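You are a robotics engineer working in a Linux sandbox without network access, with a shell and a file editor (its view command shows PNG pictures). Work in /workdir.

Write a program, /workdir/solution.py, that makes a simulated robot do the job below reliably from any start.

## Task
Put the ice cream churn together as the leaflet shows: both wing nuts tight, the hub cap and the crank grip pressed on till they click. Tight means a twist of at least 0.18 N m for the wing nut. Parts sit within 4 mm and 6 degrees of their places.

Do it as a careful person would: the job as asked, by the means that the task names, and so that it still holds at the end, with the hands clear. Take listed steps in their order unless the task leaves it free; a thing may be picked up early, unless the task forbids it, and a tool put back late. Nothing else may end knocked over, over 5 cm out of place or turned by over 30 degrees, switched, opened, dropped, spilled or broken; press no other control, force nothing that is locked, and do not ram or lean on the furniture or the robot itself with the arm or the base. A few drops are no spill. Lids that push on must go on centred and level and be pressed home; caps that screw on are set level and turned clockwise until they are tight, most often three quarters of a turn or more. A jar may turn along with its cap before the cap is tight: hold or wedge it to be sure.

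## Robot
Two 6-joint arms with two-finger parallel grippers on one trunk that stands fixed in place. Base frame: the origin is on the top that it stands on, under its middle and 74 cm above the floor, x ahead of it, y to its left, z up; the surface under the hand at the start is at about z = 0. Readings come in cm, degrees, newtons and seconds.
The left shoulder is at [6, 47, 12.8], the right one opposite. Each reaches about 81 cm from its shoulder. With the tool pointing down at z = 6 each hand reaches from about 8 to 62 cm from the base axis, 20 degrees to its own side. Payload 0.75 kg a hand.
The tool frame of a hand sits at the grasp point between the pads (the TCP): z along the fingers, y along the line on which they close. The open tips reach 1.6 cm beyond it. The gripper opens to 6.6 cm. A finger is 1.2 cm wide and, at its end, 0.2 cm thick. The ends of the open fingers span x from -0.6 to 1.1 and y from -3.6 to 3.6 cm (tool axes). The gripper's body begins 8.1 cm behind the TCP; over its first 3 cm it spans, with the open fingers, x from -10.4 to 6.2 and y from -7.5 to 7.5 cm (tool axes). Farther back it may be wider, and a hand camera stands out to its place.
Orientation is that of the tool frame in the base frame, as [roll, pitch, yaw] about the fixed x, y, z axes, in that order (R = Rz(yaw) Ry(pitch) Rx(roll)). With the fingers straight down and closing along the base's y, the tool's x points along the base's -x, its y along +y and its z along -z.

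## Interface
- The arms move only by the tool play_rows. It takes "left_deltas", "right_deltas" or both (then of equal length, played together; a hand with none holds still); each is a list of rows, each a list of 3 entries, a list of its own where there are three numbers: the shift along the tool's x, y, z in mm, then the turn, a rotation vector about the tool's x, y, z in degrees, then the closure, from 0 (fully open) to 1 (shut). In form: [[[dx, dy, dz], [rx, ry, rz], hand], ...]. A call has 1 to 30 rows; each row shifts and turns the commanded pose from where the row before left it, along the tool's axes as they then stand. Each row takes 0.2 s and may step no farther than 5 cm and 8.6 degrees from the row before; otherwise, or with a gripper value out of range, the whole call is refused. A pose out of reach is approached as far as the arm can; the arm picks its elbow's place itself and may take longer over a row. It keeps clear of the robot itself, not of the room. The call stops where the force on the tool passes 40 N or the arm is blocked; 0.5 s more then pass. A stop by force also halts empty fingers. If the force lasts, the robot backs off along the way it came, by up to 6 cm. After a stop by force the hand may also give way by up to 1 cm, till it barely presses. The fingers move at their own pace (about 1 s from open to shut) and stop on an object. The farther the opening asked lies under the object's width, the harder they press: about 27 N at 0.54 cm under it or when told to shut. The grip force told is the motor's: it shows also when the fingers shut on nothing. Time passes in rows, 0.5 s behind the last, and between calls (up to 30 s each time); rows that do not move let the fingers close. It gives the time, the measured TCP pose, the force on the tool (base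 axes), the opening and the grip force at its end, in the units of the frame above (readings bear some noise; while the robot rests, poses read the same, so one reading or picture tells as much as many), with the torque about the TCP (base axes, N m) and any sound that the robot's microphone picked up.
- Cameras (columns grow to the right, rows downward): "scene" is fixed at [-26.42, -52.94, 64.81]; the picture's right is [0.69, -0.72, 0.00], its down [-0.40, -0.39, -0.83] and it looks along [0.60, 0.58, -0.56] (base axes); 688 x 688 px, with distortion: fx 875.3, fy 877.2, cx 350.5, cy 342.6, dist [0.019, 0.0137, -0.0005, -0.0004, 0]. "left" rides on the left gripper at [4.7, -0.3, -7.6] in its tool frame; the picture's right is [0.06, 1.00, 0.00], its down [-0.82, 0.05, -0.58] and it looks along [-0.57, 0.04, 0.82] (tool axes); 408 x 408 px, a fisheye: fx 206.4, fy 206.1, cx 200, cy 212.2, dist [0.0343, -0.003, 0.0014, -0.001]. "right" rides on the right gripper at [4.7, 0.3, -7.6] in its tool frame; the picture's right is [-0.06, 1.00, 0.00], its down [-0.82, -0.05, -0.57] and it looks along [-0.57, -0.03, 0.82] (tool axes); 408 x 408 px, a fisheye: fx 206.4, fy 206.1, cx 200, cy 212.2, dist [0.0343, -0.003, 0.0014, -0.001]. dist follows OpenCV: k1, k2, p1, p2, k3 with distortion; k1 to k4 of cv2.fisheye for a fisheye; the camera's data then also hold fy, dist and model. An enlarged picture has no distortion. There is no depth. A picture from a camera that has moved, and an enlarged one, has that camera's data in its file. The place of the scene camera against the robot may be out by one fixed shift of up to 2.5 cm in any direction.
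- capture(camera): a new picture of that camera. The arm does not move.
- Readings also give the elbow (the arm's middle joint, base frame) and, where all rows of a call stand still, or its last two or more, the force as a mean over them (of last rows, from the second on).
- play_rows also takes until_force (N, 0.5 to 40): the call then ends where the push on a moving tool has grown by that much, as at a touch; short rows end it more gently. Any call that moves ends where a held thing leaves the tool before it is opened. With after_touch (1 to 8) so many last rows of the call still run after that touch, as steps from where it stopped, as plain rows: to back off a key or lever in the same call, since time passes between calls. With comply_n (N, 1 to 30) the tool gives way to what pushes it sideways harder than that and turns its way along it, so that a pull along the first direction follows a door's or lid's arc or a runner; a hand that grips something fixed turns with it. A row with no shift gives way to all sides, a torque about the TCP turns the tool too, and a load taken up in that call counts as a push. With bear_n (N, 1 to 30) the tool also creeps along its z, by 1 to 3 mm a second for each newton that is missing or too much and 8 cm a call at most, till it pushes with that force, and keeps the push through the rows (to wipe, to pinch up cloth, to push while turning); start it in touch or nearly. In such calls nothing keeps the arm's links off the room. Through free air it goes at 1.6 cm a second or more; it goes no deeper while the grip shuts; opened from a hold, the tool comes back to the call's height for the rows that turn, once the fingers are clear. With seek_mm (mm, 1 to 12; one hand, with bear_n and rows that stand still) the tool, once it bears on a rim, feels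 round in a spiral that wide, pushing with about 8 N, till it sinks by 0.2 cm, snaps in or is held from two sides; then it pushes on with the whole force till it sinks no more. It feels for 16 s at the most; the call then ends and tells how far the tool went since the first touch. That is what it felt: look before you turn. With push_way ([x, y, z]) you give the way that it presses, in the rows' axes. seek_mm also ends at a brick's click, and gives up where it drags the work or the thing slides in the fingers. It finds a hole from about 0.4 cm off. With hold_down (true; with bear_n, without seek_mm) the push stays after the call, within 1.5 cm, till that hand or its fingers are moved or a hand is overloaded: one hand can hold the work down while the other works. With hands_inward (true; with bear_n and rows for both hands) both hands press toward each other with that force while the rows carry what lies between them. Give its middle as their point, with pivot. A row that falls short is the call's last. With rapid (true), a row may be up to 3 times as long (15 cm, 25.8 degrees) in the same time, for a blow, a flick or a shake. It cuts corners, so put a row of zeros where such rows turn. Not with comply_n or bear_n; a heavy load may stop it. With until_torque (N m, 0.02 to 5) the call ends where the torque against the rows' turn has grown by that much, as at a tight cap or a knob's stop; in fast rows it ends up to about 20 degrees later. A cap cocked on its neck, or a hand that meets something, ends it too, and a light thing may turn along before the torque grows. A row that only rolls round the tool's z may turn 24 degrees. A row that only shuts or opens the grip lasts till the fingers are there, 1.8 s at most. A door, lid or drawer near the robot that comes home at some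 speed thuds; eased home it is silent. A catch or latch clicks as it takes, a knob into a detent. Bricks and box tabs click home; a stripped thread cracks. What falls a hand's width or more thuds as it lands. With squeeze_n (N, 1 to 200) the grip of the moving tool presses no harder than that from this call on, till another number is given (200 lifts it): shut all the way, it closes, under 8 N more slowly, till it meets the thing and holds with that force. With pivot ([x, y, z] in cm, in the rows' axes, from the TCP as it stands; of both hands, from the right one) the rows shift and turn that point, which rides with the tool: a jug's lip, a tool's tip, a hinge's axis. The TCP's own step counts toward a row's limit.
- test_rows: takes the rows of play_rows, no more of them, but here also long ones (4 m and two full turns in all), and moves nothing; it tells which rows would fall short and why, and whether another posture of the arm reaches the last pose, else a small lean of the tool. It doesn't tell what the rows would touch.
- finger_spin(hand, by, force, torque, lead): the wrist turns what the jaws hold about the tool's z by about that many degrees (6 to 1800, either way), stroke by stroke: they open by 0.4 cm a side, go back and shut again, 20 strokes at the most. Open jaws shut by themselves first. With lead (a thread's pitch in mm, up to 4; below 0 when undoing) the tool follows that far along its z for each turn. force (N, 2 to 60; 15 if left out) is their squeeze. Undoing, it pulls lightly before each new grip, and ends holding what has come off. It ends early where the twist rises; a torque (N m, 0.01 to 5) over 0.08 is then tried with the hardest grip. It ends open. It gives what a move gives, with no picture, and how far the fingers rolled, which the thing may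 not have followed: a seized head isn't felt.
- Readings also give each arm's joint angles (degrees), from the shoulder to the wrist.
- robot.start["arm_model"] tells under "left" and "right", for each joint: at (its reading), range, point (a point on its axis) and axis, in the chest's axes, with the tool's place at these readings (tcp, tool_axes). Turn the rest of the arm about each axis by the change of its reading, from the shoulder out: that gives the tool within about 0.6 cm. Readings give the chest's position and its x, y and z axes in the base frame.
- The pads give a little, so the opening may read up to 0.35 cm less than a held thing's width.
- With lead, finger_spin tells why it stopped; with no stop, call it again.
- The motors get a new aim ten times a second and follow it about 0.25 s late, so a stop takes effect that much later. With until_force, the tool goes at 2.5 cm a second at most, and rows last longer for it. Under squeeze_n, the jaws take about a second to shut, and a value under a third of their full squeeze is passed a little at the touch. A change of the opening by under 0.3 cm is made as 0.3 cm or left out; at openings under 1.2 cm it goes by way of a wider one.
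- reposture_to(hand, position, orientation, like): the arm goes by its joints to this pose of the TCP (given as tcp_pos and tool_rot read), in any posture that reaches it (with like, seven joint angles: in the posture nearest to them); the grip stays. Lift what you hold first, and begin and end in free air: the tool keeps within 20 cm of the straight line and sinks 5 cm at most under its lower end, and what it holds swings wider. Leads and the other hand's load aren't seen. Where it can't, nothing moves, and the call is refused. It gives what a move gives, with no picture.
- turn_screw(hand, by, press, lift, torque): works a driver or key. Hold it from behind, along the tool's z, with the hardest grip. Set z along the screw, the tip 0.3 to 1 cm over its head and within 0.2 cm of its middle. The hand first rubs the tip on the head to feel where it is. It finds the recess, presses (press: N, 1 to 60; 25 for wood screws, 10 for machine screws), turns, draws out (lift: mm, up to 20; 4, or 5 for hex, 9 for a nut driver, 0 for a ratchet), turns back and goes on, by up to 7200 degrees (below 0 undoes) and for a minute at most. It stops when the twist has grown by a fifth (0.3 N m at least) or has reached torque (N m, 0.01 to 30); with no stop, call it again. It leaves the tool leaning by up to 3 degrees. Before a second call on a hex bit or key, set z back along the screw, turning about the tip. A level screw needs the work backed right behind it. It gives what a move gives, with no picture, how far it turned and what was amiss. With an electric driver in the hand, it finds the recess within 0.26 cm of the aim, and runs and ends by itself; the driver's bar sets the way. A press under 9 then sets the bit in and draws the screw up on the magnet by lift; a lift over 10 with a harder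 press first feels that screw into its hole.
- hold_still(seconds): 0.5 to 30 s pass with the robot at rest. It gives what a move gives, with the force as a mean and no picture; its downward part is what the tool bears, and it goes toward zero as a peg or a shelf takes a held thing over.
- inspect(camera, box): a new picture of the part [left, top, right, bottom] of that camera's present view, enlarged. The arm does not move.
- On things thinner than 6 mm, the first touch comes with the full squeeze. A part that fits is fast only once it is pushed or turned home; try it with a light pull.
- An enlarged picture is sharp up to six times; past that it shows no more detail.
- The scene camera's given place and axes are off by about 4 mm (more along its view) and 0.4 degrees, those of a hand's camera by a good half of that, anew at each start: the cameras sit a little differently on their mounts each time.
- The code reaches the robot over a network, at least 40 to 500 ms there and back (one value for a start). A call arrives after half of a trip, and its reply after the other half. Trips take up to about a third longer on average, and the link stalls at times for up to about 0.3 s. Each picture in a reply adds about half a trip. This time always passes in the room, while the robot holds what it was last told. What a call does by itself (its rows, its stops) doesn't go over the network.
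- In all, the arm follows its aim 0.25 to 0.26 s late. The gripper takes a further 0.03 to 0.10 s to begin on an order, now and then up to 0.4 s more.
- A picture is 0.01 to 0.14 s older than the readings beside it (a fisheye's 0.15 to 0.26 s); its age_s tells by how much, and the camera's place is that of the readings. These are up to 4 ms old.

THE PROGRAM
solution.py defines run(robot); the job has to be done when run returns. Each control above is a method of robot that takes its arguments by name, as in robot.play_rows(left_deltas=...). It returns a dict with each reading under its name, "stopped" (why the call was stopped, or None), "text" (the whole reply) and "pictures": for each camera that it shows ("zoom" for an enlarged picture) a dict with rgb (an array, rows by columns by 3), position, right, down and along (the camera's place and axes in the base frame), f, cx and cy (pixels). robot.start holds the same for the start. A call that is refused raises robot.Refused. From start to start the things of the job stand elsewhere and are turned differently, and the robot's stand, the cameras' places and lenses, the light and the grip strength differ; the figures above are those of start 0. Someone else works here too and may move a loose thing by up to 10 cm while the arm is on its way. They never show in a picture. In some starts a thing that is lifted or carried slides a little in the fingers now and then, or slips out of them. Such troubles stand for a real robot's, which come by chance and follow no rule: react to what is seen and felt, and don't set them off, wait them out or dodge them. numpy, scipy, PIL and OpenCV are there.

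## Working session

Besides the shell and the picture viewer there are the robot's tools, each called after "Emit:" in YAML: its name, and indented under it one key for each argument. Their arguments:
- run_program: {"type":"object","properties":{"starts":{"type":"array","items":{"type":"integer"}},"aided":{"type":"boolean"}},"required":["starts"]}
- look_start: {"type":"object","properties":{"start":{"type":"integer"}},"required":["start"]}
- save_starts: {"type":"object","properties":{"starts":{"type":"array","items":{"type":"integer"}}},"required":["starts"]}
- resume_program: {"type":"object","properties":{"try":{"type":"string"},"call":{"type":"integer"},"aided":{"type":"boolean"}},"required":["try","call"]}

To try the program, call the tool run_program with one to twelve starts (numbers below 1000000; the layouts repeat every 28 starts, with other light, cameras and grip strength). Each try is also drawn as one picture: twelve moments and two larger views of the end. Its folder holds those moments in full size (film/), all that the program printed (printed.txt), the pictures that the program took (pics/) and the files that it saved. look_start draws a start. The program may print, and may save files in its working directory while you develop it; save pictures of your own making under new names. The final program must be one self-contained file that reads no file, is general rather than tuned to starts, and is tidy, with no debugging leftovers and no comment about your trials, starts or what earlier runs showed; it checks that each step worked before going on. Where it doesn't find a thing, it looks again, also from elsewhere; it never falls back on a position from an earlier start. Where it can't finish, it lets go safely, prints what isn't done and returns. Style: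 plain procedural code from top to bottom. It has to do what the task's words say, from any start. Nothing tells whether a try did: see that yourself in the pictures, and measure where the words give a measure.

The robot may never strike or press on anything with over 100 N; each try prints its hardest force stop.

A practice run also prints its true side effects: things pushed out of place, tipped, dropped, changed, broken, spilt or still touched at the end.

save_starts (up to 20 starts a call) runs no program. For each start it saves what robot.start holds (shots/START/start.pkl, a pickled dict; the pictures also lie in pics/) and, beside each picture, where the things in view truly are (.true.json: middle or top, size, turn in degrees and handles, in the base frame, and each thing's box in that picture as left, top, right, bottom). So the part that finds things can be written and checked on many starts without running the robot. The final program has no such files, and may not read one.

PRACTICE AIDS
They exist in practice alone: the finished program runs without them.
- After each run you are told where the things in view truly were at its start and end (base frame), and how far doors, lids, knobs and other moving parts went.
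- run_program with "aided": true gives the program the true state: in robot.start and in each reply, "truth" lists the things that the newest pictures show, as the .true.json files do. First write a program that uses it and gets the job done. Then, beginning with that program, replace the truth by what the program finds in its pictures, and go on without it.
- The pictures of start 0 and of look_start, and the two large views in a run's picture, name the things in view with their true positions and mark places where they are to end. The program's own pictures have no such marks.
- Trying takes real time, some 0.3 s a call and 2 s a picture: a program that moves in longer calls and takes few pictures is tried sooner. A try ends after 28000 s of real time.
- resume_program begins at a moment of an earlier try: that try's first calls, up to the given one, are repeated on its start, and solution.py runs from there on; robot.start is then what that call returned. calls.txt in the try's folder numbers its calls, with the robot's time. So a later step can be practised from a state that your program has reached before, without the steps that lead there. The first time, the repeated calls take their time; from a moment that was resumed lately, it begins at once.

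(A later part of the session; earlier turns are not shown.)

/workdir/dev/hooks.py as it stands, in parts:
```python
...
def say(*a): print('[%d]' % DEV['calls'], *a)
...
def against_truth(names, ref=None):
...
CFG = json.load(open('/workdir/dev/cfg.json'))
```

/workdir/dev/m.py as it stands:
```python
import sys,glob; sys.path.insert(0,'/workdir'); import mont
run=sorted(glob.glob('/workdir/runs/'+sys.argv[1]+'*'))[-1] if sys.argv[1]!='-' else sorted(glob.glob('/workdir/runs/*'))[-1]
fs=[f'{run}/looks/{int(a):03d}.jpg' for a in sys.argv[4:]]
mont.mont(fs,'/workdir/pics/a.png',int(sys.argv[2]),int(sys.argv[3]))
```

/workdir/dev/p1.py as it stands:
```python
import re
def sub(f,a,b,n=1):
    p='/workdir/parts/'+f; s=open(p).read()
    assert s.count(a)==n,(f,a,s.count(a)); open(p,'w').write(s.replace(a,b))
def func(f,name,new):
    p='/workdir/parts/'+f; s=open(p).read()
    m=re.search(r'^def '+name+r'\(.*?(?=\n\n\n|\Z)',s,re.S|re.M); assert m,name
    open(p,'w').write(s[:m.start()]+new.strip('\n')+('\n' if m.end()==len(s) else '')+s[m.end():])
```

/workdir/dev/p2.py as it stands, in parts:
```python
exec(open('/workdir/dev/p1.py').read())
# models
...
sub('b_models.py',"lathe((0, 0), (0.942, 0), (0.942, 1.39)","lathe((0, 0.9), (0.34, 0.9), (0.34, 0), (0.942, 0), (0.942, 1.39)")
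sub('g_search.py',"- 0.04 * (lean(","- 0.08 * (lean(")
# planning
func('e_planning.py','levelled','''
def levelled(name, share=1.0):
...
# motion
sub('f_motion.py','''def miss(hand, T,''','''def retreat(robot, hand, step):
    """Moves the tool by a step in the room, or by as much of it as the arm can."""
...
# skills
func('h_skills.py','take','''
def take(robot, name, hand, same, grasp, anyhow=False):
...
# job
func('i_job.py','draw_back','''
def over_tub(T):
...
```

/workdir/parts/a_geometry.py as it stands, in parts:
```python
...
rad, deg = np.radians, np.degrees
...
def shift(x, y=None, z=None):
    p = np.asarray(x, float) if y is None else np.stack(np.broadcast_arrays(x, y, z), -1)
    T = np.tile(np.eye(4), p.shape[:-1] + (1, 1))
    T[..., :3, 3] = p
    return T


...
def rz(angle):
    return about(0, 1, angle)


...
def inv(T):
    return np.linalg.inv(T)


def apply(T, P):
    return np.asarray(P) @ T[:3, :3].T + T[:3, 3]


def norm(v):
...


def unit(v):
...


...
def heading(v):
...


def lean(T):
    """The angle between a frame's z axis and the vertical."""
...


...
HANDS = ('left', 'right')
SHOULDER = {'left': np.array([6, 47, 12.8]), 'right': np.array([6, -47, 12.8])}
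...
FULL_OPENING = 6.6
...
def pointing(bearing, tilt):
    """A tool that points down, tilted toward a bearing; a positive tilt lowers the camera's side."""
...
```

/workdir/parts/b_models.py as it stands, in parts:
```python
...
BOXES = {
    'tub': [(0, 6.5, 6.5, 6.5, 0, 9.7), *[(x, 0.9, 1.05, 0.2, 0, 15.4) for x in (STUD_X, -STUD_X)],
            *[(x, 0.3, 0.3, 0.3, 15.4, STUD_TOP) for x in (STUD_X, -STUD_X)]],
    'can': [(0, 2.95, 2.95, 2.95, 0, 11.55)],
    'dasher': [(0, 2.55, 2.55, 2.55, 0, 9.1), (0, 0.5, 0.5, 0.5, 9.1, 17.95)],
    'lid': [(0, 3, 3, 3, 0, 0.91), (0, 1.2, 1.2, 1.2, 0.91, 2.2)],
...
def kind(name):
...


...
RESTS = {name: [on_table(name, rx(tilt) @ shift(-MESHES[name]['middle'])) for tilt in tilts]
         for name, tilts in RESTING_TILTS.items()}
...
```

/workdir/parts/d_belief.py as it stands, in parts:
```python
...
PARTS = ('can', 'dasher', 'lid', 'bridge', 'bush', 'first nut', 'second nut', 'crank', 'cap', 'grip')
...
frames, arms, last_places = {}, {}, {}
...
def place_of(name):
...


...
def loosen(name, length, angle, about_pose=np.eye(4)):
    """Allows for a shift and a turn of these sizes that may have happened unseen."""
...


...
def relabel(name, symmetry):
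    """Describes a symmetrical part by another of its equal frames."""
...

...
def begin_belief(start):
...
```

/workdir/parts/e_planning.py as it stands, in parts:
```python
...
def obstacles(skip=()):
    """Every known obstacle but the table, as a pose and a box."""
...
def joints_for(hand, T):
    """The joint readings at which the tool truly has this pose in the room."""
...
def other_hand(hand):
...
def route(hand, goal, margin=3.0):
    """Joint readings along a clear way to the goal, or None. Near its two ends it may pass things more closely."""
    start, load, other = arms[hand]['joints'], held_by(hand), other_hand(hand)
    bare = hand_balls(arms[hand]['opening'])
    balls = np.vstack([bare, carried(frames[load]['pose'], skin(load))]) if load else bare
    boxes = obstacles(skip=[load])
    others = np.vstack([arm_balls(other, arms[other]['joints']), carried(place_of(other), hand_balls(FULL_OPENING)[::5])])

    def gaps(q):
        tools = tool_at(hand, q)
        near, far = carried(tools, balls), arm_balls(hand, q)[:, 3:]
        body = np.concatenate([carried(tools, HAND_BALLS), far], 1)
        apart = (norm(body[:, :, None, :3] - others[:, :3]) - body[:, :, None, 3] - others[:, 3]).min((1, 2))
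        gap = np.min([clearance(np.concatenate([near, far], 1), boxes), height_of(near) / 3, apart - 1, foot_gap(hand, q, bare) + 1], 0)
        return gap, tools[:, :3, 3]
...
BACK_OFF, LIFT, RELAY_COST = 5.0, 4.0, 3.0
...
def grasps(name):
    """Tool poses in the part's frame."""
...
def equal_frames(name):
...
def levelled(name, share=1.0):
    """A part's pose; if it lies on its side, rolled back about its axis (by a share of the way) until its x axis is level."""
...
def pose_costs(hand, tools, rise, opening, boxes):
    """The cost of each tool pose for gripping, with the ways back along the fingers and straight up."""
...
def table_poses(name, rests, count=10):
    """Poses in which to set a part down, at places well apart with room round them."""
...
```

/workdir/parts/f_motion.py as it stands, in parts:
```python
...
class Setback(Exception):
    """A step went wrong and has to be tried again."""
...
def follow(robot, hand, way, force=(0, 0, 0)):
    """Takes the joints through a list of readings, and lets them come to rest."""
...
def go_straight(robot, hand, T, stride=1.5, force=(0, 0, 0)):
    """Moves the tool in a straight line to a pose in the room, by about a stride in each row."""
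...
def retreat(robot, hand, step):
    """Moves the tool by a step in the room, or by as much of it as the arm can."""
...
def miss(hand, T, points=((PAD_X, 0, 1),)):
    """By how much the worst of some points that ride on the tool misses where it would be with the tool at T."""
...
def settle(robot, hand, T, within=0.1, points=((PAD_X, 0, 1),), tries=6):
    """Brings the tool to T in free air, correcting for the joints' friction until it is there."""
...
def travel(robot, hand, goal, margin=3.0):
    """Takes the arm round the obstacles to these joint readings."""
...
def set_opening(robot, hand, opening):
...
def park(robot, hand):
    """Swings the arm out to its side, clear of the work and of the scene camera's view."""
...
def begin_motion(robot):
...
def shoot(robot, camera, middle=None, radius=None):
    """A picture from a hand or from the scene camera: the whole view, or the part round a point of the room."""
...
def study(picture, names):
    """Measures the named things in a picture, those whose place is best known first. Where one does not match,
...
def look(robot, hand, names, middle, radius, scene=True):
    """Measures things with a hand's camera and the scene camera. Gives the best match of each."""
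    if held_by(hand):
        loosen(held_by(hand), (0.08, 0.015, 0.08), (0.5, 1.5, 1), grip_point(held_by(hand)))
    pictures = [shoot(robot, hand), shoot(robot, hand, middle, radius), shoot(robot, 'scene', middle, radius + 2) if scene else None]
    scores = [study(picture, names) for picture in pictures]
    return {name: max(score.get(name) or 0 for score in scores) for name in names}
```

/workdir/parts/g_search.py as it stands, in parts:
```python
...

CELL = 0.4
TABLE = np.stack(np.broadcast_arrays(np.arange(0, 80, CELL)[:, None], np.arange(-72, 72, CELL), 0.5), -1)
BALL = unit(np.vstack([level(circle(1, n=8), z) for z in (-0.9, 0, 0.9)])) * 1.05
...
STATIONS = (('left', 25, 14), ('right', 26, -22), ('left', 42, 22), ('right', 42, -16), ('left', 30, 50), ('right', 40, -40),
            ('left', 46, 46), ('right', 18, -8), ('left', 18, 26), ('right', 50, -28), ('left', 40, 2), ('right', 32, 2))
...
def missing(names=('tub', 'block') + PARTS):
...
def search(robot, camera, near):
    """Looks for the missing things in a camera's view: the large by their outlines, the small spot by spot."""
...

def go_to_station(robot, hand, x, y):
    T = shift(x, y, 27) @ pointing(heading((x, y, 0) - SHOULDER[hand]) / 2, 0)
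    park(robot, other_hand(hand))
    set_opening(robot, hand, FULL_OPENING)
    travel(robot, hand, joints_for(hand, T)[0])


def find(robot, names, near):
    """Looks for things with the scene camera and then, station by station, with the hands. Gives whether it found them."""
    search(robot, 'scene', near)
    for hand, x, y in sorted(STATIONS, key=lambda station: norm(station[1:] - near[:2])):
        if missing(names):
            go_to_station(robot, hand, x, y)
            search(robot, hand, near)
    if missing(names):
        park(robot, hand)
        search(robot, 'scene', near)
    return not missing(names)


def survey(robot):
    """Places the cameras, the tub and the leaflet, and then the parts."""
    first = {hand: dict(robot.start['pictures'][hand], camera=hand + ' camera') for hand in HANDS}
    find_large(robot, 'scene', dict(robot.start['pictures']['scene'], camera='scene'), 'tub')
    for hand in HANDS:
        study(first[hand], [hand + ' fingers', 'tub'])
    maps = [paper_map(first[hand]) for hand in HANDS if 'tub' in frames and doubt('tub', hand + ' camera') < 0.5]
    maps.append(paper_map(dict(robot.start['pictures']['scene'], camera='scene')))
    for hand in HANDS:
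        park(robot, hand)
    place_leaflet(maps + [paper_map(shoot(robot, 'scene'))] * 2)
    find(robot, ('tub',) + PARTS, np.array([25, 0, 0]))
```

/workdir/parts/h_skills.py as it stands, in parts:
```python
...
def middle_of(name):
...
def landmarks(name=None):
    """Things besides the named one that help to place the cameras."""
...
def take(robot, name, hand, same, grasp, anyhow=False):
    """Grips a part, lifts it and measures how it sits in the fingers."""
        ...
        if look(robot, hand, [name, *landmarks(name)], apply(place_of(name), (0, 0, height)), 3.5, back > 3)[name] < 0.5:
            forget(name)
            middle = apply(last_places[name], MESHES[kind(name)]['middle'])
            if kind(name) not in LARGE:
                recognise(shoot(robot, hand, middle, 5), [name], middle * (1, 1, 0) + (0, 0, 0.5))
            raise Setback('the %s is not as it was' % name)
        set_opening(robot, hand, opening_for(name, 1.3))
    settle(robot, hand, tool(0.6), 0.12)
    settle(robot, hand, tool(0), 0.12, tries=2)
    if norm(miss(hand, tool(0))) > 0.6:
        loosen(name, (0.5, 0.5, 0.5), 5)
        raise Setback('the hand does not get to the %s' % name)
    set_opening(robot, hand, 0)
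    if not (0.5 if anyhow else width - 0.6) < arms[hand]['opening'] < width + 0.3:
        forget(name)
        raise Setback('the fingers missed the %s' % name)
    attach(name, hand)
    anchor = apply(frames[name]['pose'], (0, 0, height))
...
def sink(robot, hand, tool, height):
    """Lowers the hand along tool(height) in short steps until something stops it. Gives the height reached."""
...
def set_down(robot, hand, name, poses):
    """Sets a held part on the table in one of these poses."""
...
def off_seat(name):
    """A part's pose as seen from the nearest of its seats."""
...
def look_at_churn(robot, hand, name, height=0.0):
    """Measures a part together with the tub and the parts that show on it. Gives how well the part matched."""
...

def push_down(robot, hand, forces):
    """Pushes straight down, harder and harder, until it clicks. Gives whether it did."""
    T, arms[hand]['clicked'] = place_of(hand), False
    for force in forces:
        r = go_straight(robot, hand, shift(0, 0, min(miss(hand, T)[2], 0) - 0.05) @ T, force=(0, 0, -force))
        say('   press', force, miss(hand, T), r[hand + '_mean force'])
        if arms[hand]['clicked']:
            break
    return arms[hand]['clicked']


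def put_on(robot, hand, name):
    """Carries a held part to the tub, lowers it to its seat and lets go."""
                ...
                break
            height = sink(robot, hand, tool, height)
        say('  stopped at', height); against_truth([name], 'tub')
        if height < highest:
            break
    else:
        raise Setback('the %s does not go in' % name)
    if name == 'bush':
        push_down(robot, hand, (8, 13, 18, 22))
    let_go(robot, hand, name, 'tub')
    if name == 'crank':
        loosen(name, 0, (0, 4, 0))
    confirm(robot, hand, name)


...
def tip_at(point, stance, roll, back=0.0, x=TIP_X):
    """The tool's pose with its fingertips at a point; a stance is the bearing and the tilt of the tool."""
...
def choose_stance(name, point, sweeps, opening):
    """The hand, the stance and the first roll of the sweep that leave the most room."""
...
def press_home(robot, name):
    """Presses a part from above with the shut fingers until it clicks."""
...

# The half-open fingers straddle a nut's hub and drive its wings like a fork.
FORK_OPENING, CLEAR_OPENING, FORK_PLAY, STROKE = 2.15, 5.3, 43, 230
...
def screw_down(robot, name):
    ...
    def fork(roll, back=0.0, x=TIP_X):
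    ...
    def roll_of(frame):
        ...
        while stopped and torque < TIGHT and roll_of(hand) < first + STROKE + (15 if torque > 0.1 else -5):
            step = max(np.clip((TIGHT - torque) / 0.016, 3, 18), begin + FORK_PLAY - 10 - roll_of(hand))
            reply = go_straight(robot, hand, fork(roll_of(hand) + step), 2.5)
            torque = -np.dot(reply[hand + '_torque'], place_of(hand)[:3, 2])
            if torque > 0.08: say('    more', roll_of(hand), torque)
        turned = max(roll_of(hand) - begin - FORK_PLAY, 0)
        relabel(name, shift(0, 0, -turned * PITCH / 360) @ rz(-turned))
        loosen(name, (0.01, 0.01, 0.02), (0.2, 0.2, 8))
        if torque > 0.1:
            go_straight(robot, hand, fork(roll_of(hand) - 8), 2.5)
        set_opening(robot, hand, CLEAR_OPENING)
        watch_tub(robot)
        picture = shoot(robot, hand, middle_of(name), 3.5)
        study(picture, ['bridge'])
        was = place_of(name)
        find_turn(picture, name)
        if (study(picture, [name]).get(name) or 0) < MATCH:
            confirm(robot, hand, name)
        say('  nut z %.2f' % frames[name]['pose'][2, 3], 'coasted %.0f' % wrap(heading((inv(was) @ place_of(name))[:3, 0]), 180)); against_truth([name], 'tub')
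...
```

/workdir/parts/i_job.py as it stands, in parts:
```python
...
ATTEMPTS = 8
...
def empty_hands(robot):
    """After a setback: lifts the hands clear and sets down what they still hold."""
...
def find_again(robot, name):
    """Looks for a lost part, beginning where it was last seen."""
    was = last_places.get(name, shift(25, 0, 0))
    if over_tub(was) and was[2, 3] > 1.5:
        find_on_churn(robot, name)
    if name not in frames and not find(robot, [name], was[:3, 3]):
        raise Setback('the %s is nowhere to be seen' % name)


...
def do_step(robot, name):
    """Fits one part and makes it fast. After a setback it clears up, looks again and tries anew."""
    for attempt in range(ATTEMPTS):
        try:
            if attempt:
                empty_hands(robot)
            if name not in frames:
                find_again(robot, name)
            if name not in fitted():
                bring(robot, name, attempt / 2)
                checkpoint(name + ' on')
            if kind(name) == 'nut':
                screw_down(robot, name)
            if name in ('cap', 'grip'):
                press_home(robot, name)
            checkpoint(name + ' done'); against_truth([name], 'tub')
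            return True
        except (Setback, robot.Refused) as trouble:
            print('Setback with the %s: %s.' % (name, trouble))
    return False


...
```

View /workdir/pics/b.png

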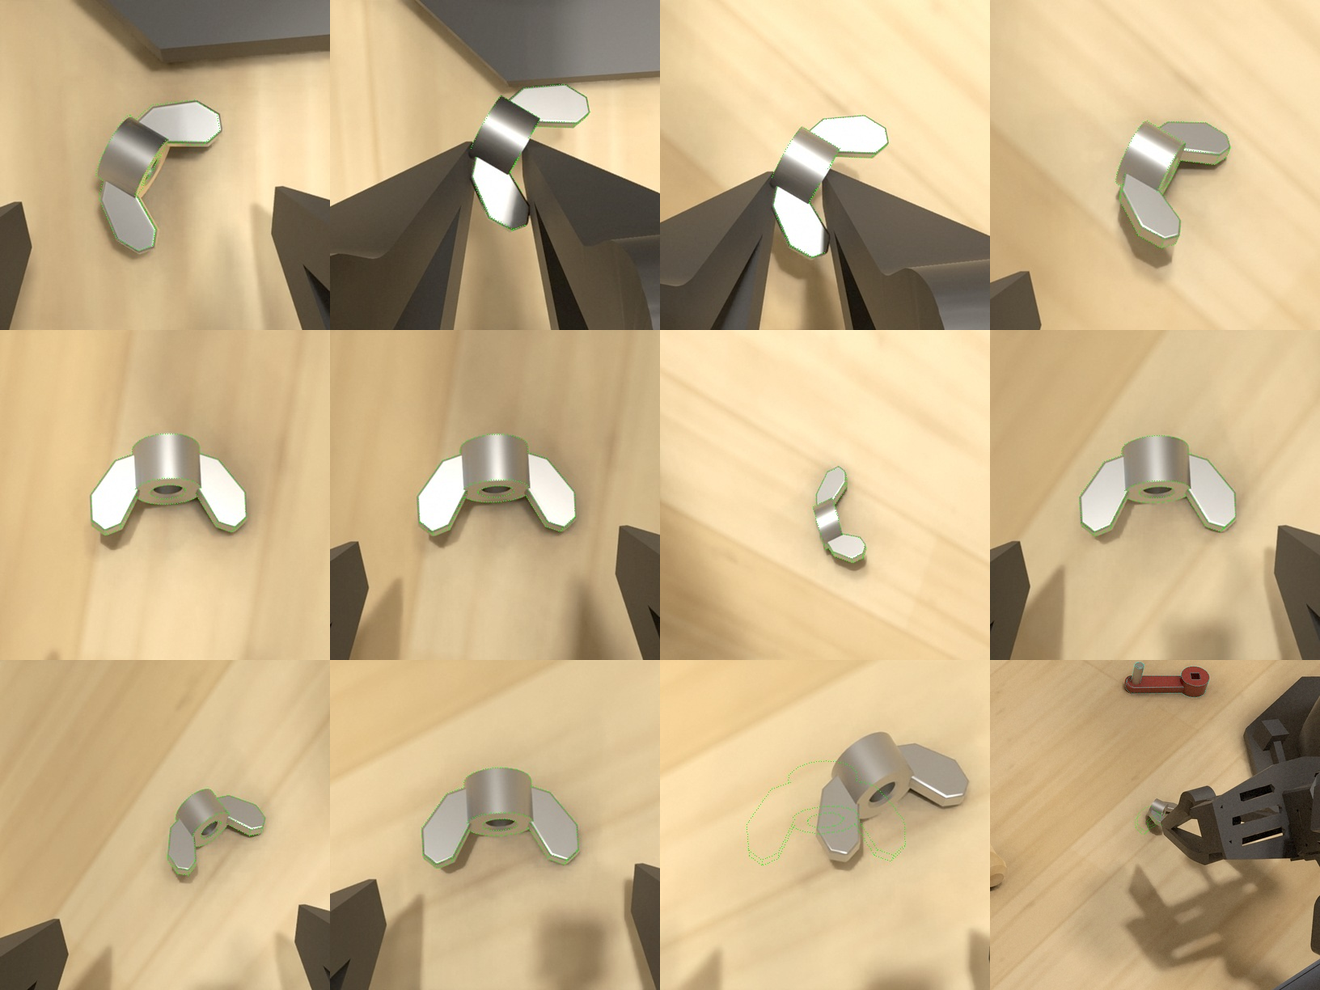

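View /workdir/runs/033_start9/film.png

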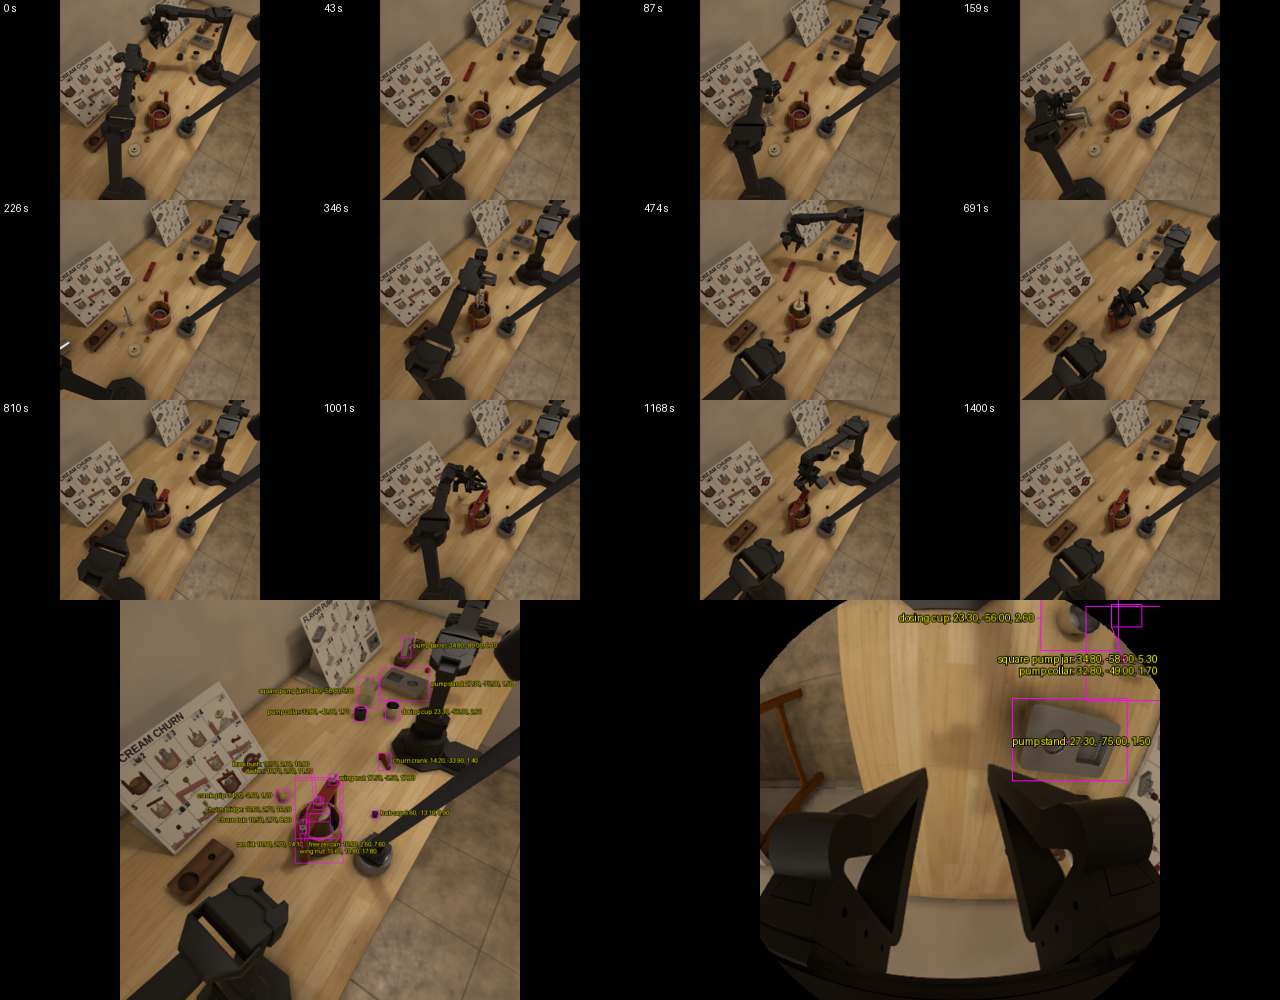

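```bash
cd /workdir; python dev/m.py 033_start9 3 420 30 31 32 33 34 35; grep -n 'truth can\|truth dasher\|truth tub\|truth block' runs/033_start9/log.txt | head -5; sed -n '1,/checkpoint survey/p' runs/033_start9/log.txt | grep -v 'pic [0-9]*$' | cut -c1-140 | head -24
```

```text
55:[36]    truth tub [16.5, 2.6, 8.8] yaw 97.0 tilt 0 | belief-truth [-0.56  0.21 -0.08] yaw 97 tilt 0.3
57:[36]    truth can [33.3, 6.9, 5.8] yaw 8.0 tilt 0 | belief-truth [-0.47  0.29  0.01] yaw 3 tilt 0.4
58:[36]    truth dasher [29.1, 14.8, 9.0] yaw 10.0 tilt 0 | belief-truth [-0.53  0.49  0.  ] yaw 11 tilt 0.1
148:[195]    truth can [16.7, 2.8, 7.7] yaw 128.0 tilt 3 | belief-truth [-0.03  0.18 -0.08] yaw 8 tilt 1.5
156:[202]    truth can [16.5, 2.6, 7.6] yaw 130.0 tilt 0 | belief-truth [ 0.07 -0.04  0.04] yaw 7 tilt 0.6
[1]   recognise scene [15.75  2.85  9.41] tub 0.77
[1]   pic 2 left camera f206 left fingers 0.80
[1]   pic 3 right camera f206 right fingers 0.81
[6]   pic 4 scene f587 tub 0.77
[7]   recognise scene [35.44 29.88  1.69] block 0.76
[8]   recognise scene [ 43.34 -23.7    0.84] bridge 0.83
[9]   recognise scene [33.02  7.41  5.56] can 0.73
[10]   recognise scene [32.8 -1.2  0.5] grip 0.67
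[11]   recognise scene [30.  12.   0.5] cap 0.00
[12]   recognise scene [ 26.4 -13.6   0.5] first nut 0.76
[13]   recognise scene [33.6 12.8  0.5] cap 0.00
[14]   recognise scene [37.6  9.6  0.5] cap 0.00
[15]   recognise scene [28.8 15.6  0.5] cap 0.00
[16]   recognise scene [37.2 13.2  0.5] cap 0.00
[17]   recognise scene [32.4 16.4  0.5] cap 0.00
[18]   recognise scene [14.  17.2  0.5] bush 0.79
[19]   recognise scene [  6.  -12.8   0.5] cap 0.79
[20]   recognise scene [27.6 22.8  0.5] second nut 0.68
[21]   recognise scene [12.  24.   0.5] crank 0.00
[22]   recognise scene [ 11.6 -32.    0.5] crank 0.70
[23]   recognise scene [ 30.4 -47.6   0.5] lid 0.00
[24]   recognise scene [ 34.  -47.6   0.5] lid 0.00
[25]   recognise scene [ 34.  -51.2   0.5] lid 0.00
[29]   pic 24 right camera f206 tub 0.74 bridge 0.74
```

View /workdir/pics/a.png

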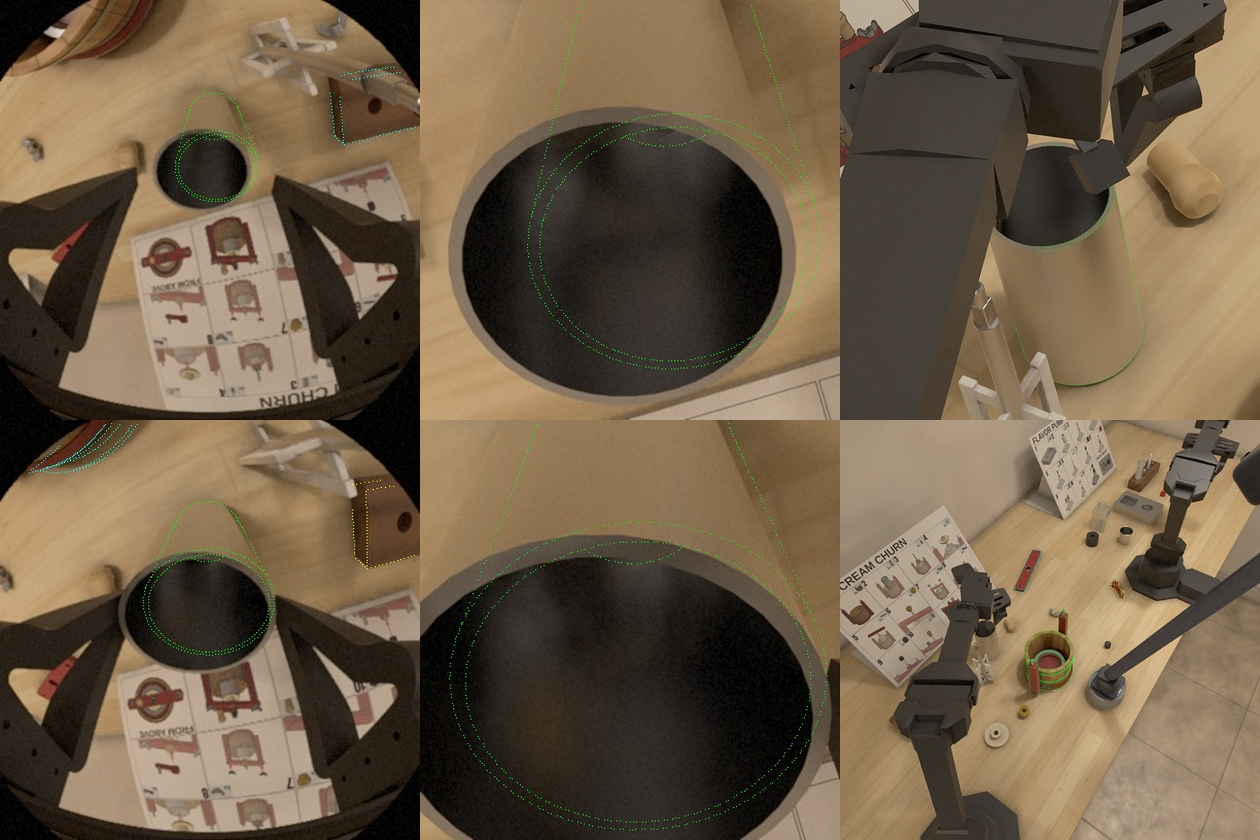

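```bash
cd /workdir/runs; grep -v ' pic ' 033_start12/log.txt | grep 'truth dasher\|truth crank\|truth tub\|Setback\|plan \|seated\|felt\|pushed\|press ' | cut -c1-170; grep -v ' pic ' 033_start12/log.txt | sed -n '/plan bridge/,/bridge on/p' | cut -c1-200 | head -30
```

```text
[48]    truth tub [18.1, -0.9, 8.8] yaw -16.0 tilt 0 | belief-truth [ 0.61  0.18 -0.07] yaw 164 tilt 0.2
[48]    truth dasher [14.7, 28.7, 9.0] yaw -5.0 tilt 0 | belief-truth [0.62 0.24 0.  ] yaw 85 tilt 0.1
[48]    truth crank [25.5, -25.8, 1.4] yaw -52.0 tilt 0 | belief-truth [ 0.64  0.18 -0.02] yaw -52 tilt 0.1
[48] plan can left tilt 10 None
[91]    felt round 3.9003337879333073 -> 3.2094601868005443
[104]   seated? can [0.03 0.07 0.09] lean 0.1 turn 0.2
[104] plan dasher left tilt 20 None
[149]    felt round 4.063772268293118 -> 3.522585184262816
[156]    truth dasher [18.1, -1.0, 11.2] yaw -17.0 tilt 0 | belief-truth [ 0.1  -0.    0.03] yaw -106 tilt 0.7
[163]   seated? dasher [0.08 0.09 0.08] lean 0.2 turn -0.7
[163]    truth dasher [18.1, -1.0, 11.2] yaw -17.0 tilt 0 | belief-truth [ 0.04 -0.05  0.06] yaw -107 tilt 0.3
[163] plan lid left tilt 10 None
[212]   seated? lid [-0.07 -0.05  0.06] lean 0.0 turn -0.8
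[212] plan bridge right tilt 0 None
Setback with the bridge: stopped in row 9 (right hand): the held thing left the tool; the commanded pose is now the measured one.
[236] plan bridge right tilt 10 None
[292]   seated? bridge [-0.03 -0.06  0.03] lean 0.9 turn 0.0
[292] plan bush left tilt 10 None
[336]    press 8 [ 0.    0.06 -0.  ] [2.24, -8.12, 11.98]
[337]    press 13 [-0.    0.07 -0.01] [-0.72, -0.44, 14.24]
[338]    press 18 [-0.01  0.07 -0.02] [1.01, -7.16, 24.76]
[339]    press 22 [-0.01  0.07 -0.03] [-0.11, -5.42, 27.53]
[346]   seated? bush [0.01 0.01 0.02] lean 0.9 turn -0.5
[346] plan first nut right tilt 52 None
[402]   seated? first nut [-0.03 -0.02  0.09] lean 0.7 turn 0.4
[410]   seated? first nut [-0.    0.    0.07] lean 0.5 turn 0.7
Setback with the first nut: stopped in row 4 (right hand): the held thing left the tool; the commanded pose is now the measured one.
[540]   seated? first nut [ 0.    0.   -0.53] lean 0.5 turn 4.9
Setback with the first nut: stopped in row 3 (right hand): the held thing left the tool; the commanded pose is now the measured one.
[556]   seated? first nut [ 0.    0.   -0.54] lean 0.3 turn 4.5
Setback with the first nut: stopped in row 3 (right hand): the held thing left the tool; the commanded pose is now the measured one.
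[573]   seated? first nut [-0.01  0.   -0.54] lean 0.2 turn 4.0
[586] plan second nut right tilt -118 [36.    6.    0.79]
[618] plan second nut right tilt -45 None
Setback with the second nut: the fingers missed the second nut.
[638] plan second nut right tilt 52 None
Setback with the second nut: the fingers missed the second nut.
[660] plan second nut right tilt -54 None
[710]   seated? second nut [0.01 0.01 0.07] lean 0.1 turn -0.1
[720]   seated? second nut [0.02 0.01 0.08] lean 0.2 turn -0.1
[841] plan crank right tilt 10 None
[884]    truth crank [20.2, -1.6, 19.2] yaw -18.0 tilt 1 | belief-truth [-0.04  0.01  0.06] yaw -18 tilt 0.5
[891]   seated? crank [-0.05  0.    0.13] lean 5.0 turn -0.4
[891]    truth crank [20.2, -1.7, 19.1] yaw -19.0 tilt 5 | belief-truth [0.03 0.03 0.02] yaw -19 tilt 5.0
[891] plan cap right tilt 10 None
[928]   seated? cap [-0.01 -0.05  0.1 ] lean 0.4 turn 0.0
[942]    press 7 [ 0.   -0.01 -0.01] [1.0, 4.48, 11.34]
[943]    press 11 [ 0.02 -0.01 -0.03] [-0.11, -2.63, 14.5]
[944]    press 15 [ 0.02  0.01 -0.13] [-0.3, -1.17, 19.16]
[951]    truth crank [20.2, -1.7, 19.2] yaw -19.0 tilt 2 | belief-truth [0.02 0.07 0.02] yaw -18 tilt 2.0
[951]    truth dasher [17.9, -0.9, 11.2] yaw -19.0 tilt 0 | belief-truth [ 0.05 -0.03  0.05] yaw -106 tilt 0.1
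[951] plan grip right tilt 100 [ 25.96 -16.     1.05]
[987] plan grip right tilt 52 None
[1017]    felt round 1.5380756533892925 -> 0.2677324437771529
[1025]   seated? grip [0.03 0.02 0.22] lean 0.4 turn -0.8
[1036]    press 7 [ 0.13 -0.15 -0.27] [2.09, 4.27, 7.34]
[1037]    press 11 [ 0.09 -0.19 -0.39] [2.74, 2.43, 13.19]
[1038]    press 15 [ 0.18 -0.23 -0.5 ] [2.8, 2.43, 15.82]
[1045]    truth crank [20.1, -1.8, 19.1] yaw -22.0 tilt 3 | belief-truth [ 0.05 -0.05 -0.09] yaw -23 tilt 3.5
[1045]    truth dasher [17.8, -0.9, 11.2] yaw -22.0 tilt 1 | belief-truth [ 0.15 -0.03  0.05] yaw -106 tilt 0.1
[212] plan bridge right tilt 0 None
[233] play_rows stopped: stopped in row 9 (right hand): the held thing left the tool; the commanded pose is now the measured one ['heard: thud', 'stopped in row 9 (right hand): the held thing left the
Setback with the bridge: stopped in row 9 (right hand): the held thing left the tool; the commanded pose is now the measured one.
[236]   recognise scene [ 32.32 -19.03   0.7 ] bridge 0.82
[236] plan bridge right tilt 10 None
[276]    lined [0.09 0.02 0.27]
[277]    sink 4.25 [-0.07  0.05 -0.14] 0.48
[278]    sink 3.65 [-0.09  0.02 -0.24] 0.1
[279]    sink 3.05 [-0.08  0.03 -0.25] 0.35
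[280]    sink 2.45 [-0.07  0.05 -0.09] -0.35
[281]    sink 1.85 [-0.07  0.06  0.01] -0.52
[282]    sink 1.25 [-0.07 -0.05 -0.21] -0.43
[283]    sink 0.65 [-0.11 -0.06 -0.06] -0.23
[284]    sink 0.05 [-0.04  0.02 -0.01] 1.46
[285]    sink -0.20 [-0.04  0.03  0.24] 3.8
[285]   stopped at 0.04177925136453697
[285]    truth bridge [18.2, -0.8, 16.2] yaw -16.0 tilt 1 | belief-truth [-0.16 -0.06  0.03] yaw 164 tilt 0.2
[292]   seated? bridge [-0.03 -0.06  0.03] lean 0.9 turn 0.0
[292] == checkpoint bridge on sim 364 s, real 340 s
```

```bash
cd /workdir; cat > dev/p3.py <<'E'
exec(open('/workdir/dev/p1.py').read())
sub('h_skills.py','''        if torque > 0.1:
            go_straight(robot, hand, fork(roll_of(hand) - 8), 2.5)
''','')
sub('f_motion.py','''    return {name: max(score.get(name) or 0 for score in scores) for name in names}''',
'''    return {name: max(score.get(name) or 0 for score in scores[:2]) or scores[2].get(name) or 0 for name in names}''')
sub('f_motion.py','''Gives the best match of each."""''','''Gives how well each matched, for the hand if it saw it."""''')
sub('e_planning.py','''    boxes = obstacles(skip=[load])
''','''    boxes = obstacles(skip=[load]) + [(T, box) for name, T in last_places.items() if name not in frames for box in BOXES[kind(name)]]
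''')
func('g_search.py','go_to_station','''
def go_to_station(robot, hand, place, bearing):
    park(robot, other_hand(hand))
    set_opening(robot, hand, FULL_OPENING)
    travel(robot, hand, joints_for(hand, shift(*place[:2], 27) @ pointing(bearing, 0))[0])
''')
func('g_search.py','find','''
def find(robot, names, near):
    """Looks for things with the scene camera and then, station by station, with the hands. Gives whether it found them."""
    for hand in HANDS:
        park(robot, hand)
    search(robot, 'scene', near)
    for hand, x, y in sorted(STATIONS, key=lambda station: norm(station[1:] - near[:2])):
        if missing(names):
            go_to_station(robot, hand, (x, y), heading((x, y, 0) - SHOULDER[hand]) / 2)
            search(robot, hand, near)
    return not missing(names)


def gauge_arm(robot, hand):
    """Learns an arm's errors from two looks at the tub, before it comes close to anything."""
    way = (place_of('tub')[:3, 3] - SHOULDER[hand]) * (1, 1, 0)
    for swing in (0, 60):
        go_to_station(robot, hand, SHOULDER[hand] + unit(way) * min(norm(way) - 2 - swing / 15, 38), heading(way) - swing * np.sign(way[1]))
        study(shoot(robot, hand), ['tub'])
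        study(shoot(robot, hand), landmarks())
''')
sub('g_search.py','''    find(robot, ('tub',) + PARTS, np.array([25, 0, 0]))''','''    if 'tub' in frames or find(robot, ['tub'], MIDDLE):
        for hand in HANDS:
            gauge_arm(robot, hand)
        find(robot, PARTS, MIDDLE)''')
sub('g_search.py','CELL = 0.4\n','CELL, MIDDLE = 0.4, np.array([25.0, 0, 0])\n')
sub('i_job.py','shift(25, 0, 0)','shift(MIDDLE)')
sub('h_skills.py','''    settle(robot, hand, tool(0), 0.12, tries=2)
''','''    if kind(name) == 'nut' and abs(place_of(name)[2, 0]) > 0.12 and middle_of(name)[2] < 2:
        # One wing of a nut that has rolled over lies flat on the table, so the fingertips have to touch down.
        sink(robot, hand, lambda height: shift(0, 0, height) @ tool(0), 0.4)
        go_straight(robot, hand, place_of(hand))
    else:
        settle(robot, hand, tool(0), 0.12, tries=2)
''')
func('h_skills.py','push_down','''
def push_down(robot, hand, forces):
    """Pushes straight down, harder and harder, until it clicks. Gives whether it did."""
    T, aim, arms[hand]['clicked'] = place_of(hand), np.zeros(3), False
    for force in forces:
        aim = np.r_[np.clip(aim - 0.8 * miss(hand, T), -0.5, 0.5)[:2], min(miss(hand, T)[2], 0) - 0.05]
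        r = go_straight(robot, hand, shift(aim) @ T, force=(0, 0, -force))
        say('   press', force, miss(hand, T), r[hand + '_mean force'])
        if arms[hand]['clicked']:
            break
    return arms[hand]['clicked']
''')
sub('h_skills.py','''        push_down(robot, hand, (8, 13, 18, 22))
''','''        push_down(robot, hand, (6, 11, 15, 19))
    if name == 'crank':
        # A swing to either side, as wide as the square's play, lines the dasher up as well.
        follow(robot, hand, [joints_for(hand, tool(height + 0.05, rz(angle)))[0] for angle in (3, 5, 5, 5, 0, -5, -5, -5, -2, 0)])
''')
sub('h_skills.py','''# The half-open fingers straddle''','''def trim_crank(robot):
    """Leads the crank by its grip until it lies along the bridge."""
    def tool(back):
        return tip_at(apply(place_of('grip'), (0, 0, 2.2)), stance, roll, back)

    for _ in range(3):
        say('trim', heading(off_seat('crank')[:3, 0]))
        if abs(heading(off_seat('crank')[:3, 0])) < 2.5:
            return
        hand, stance, roll = choose_stance('grip', middle_of('grip'), np.arange(-90, 91, 15)[:, None], 4.2)
        park(robot, other_hand(hand))
        set_opening(robot, hand, 4.2)
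        travel(robot, hand, joints_for(hand, tool(5))[0])
        settle(robot, hand, tool(3), 0.2, tries=3)
        look_at_churn(robot, hand, 'grip', 2.5)
        settle(robot, hand, tool(0), 0.1)
        swing = place_of('crank') @ rz(-heading(off_seat('crank')[:3, 0])) @ inv(place_of('crank'))
        set_opening(robot, hand, 2.3)
        settle(robot, hand, swing @ tool(0), 0.05, tries=3)
        for name in ('crank', 'grip'):
            relabel(name, inv(place_of(name)) @ swing @ place_of(name))
        loosen('grip', (0.2, 0.2, 0.05), 1)
        set_opening(robot, hand, 4.2)
        retreat(robot, hand, -3 * place_of(hand)[:3, 2])
        look_at_churn(robot, hand, 'crank')
        against_truth(['crank', 'dasher', 'tub'])
    if abs(heading(off_seat('crank')[:3, 0])) > 5:
        raise Setback('the crank does not stay along the bridge')


# The half-open fingers straddle''')
sub('i_job.py','''            if name in ('cap', 'grip'):
                press_home(robot, name)
''','''            if name in ('cap', 'grip') and not pressed:
                press_home(robot, name)
                pressed = True
            if name == 'grip':
                trim_crank(robot)
''')
sub('i_job.py','''    for attempt in range(ATTEMPTS):
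''','''    pressed = False
    for attempt in range(ATTEMPTS):
''')
E
python dev/p3.py
cat > dev/xl.py <<'E'
def askew(name):
    T=frames[name]['pose']; return deg(np.arccos(abs(T[1,0]))), apply(T,(0,0,1.4))
def main(robot):
    begin_belief(robot.start); begin_motion(robot); survey(robot); rng=np.random.default_rng(0)
    for k in range(CFG.get('n',8)):
        name='first nut'
        try:
            if name not in frames: find_again(robot,name)
            tools,same,boxes=grasps(name),equal_frames(name),obstacles([name])
            tl=deg(np.arctan2(-tools[:,2,0],-tools[:,2,2]))
            c=np.array([pose_costs(h,(levelled(name)@same)[:,None]@tools,LIFT,4.9,boxes) for h in HANDS])+((np.abs(tl)-50)/10)**2
            h,s,g=np.unravel_index(c.argmin(),c.shape); hand=HANDS[h]
            roll=deg(np.arcsin(place_of(name)[2,0])); ln=lean(place_of(name))
            take(robot,name,hand,same[s],tools[g]); a=askew(name)
            robot.hold_still(seconds=25); look(robot,hand,[name],middle_of(name),3.5)
            print('cycle',k,hand,'tilt %.0f roll %.0f lean %.0f'%(tl[g],roll,ln),'askew %.0f'%a[0],a[1],'-> %.0f'%askew(name)[0],askew(name)[1],'open %.2f'%arms[hand]['opening'])
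            set_down(robot,hand,name,np.array([T for T in table_poses(name,[RESTS['nut'][1]],4)])[rng.permutation(24)[:20]])
        except Setback as e:
            print('cycle',k,'setback',e,'roll %.0f'%roll); empty_hands(robot)
E
python build.py xl n=7
```

```text
built xl 2111 lines
```

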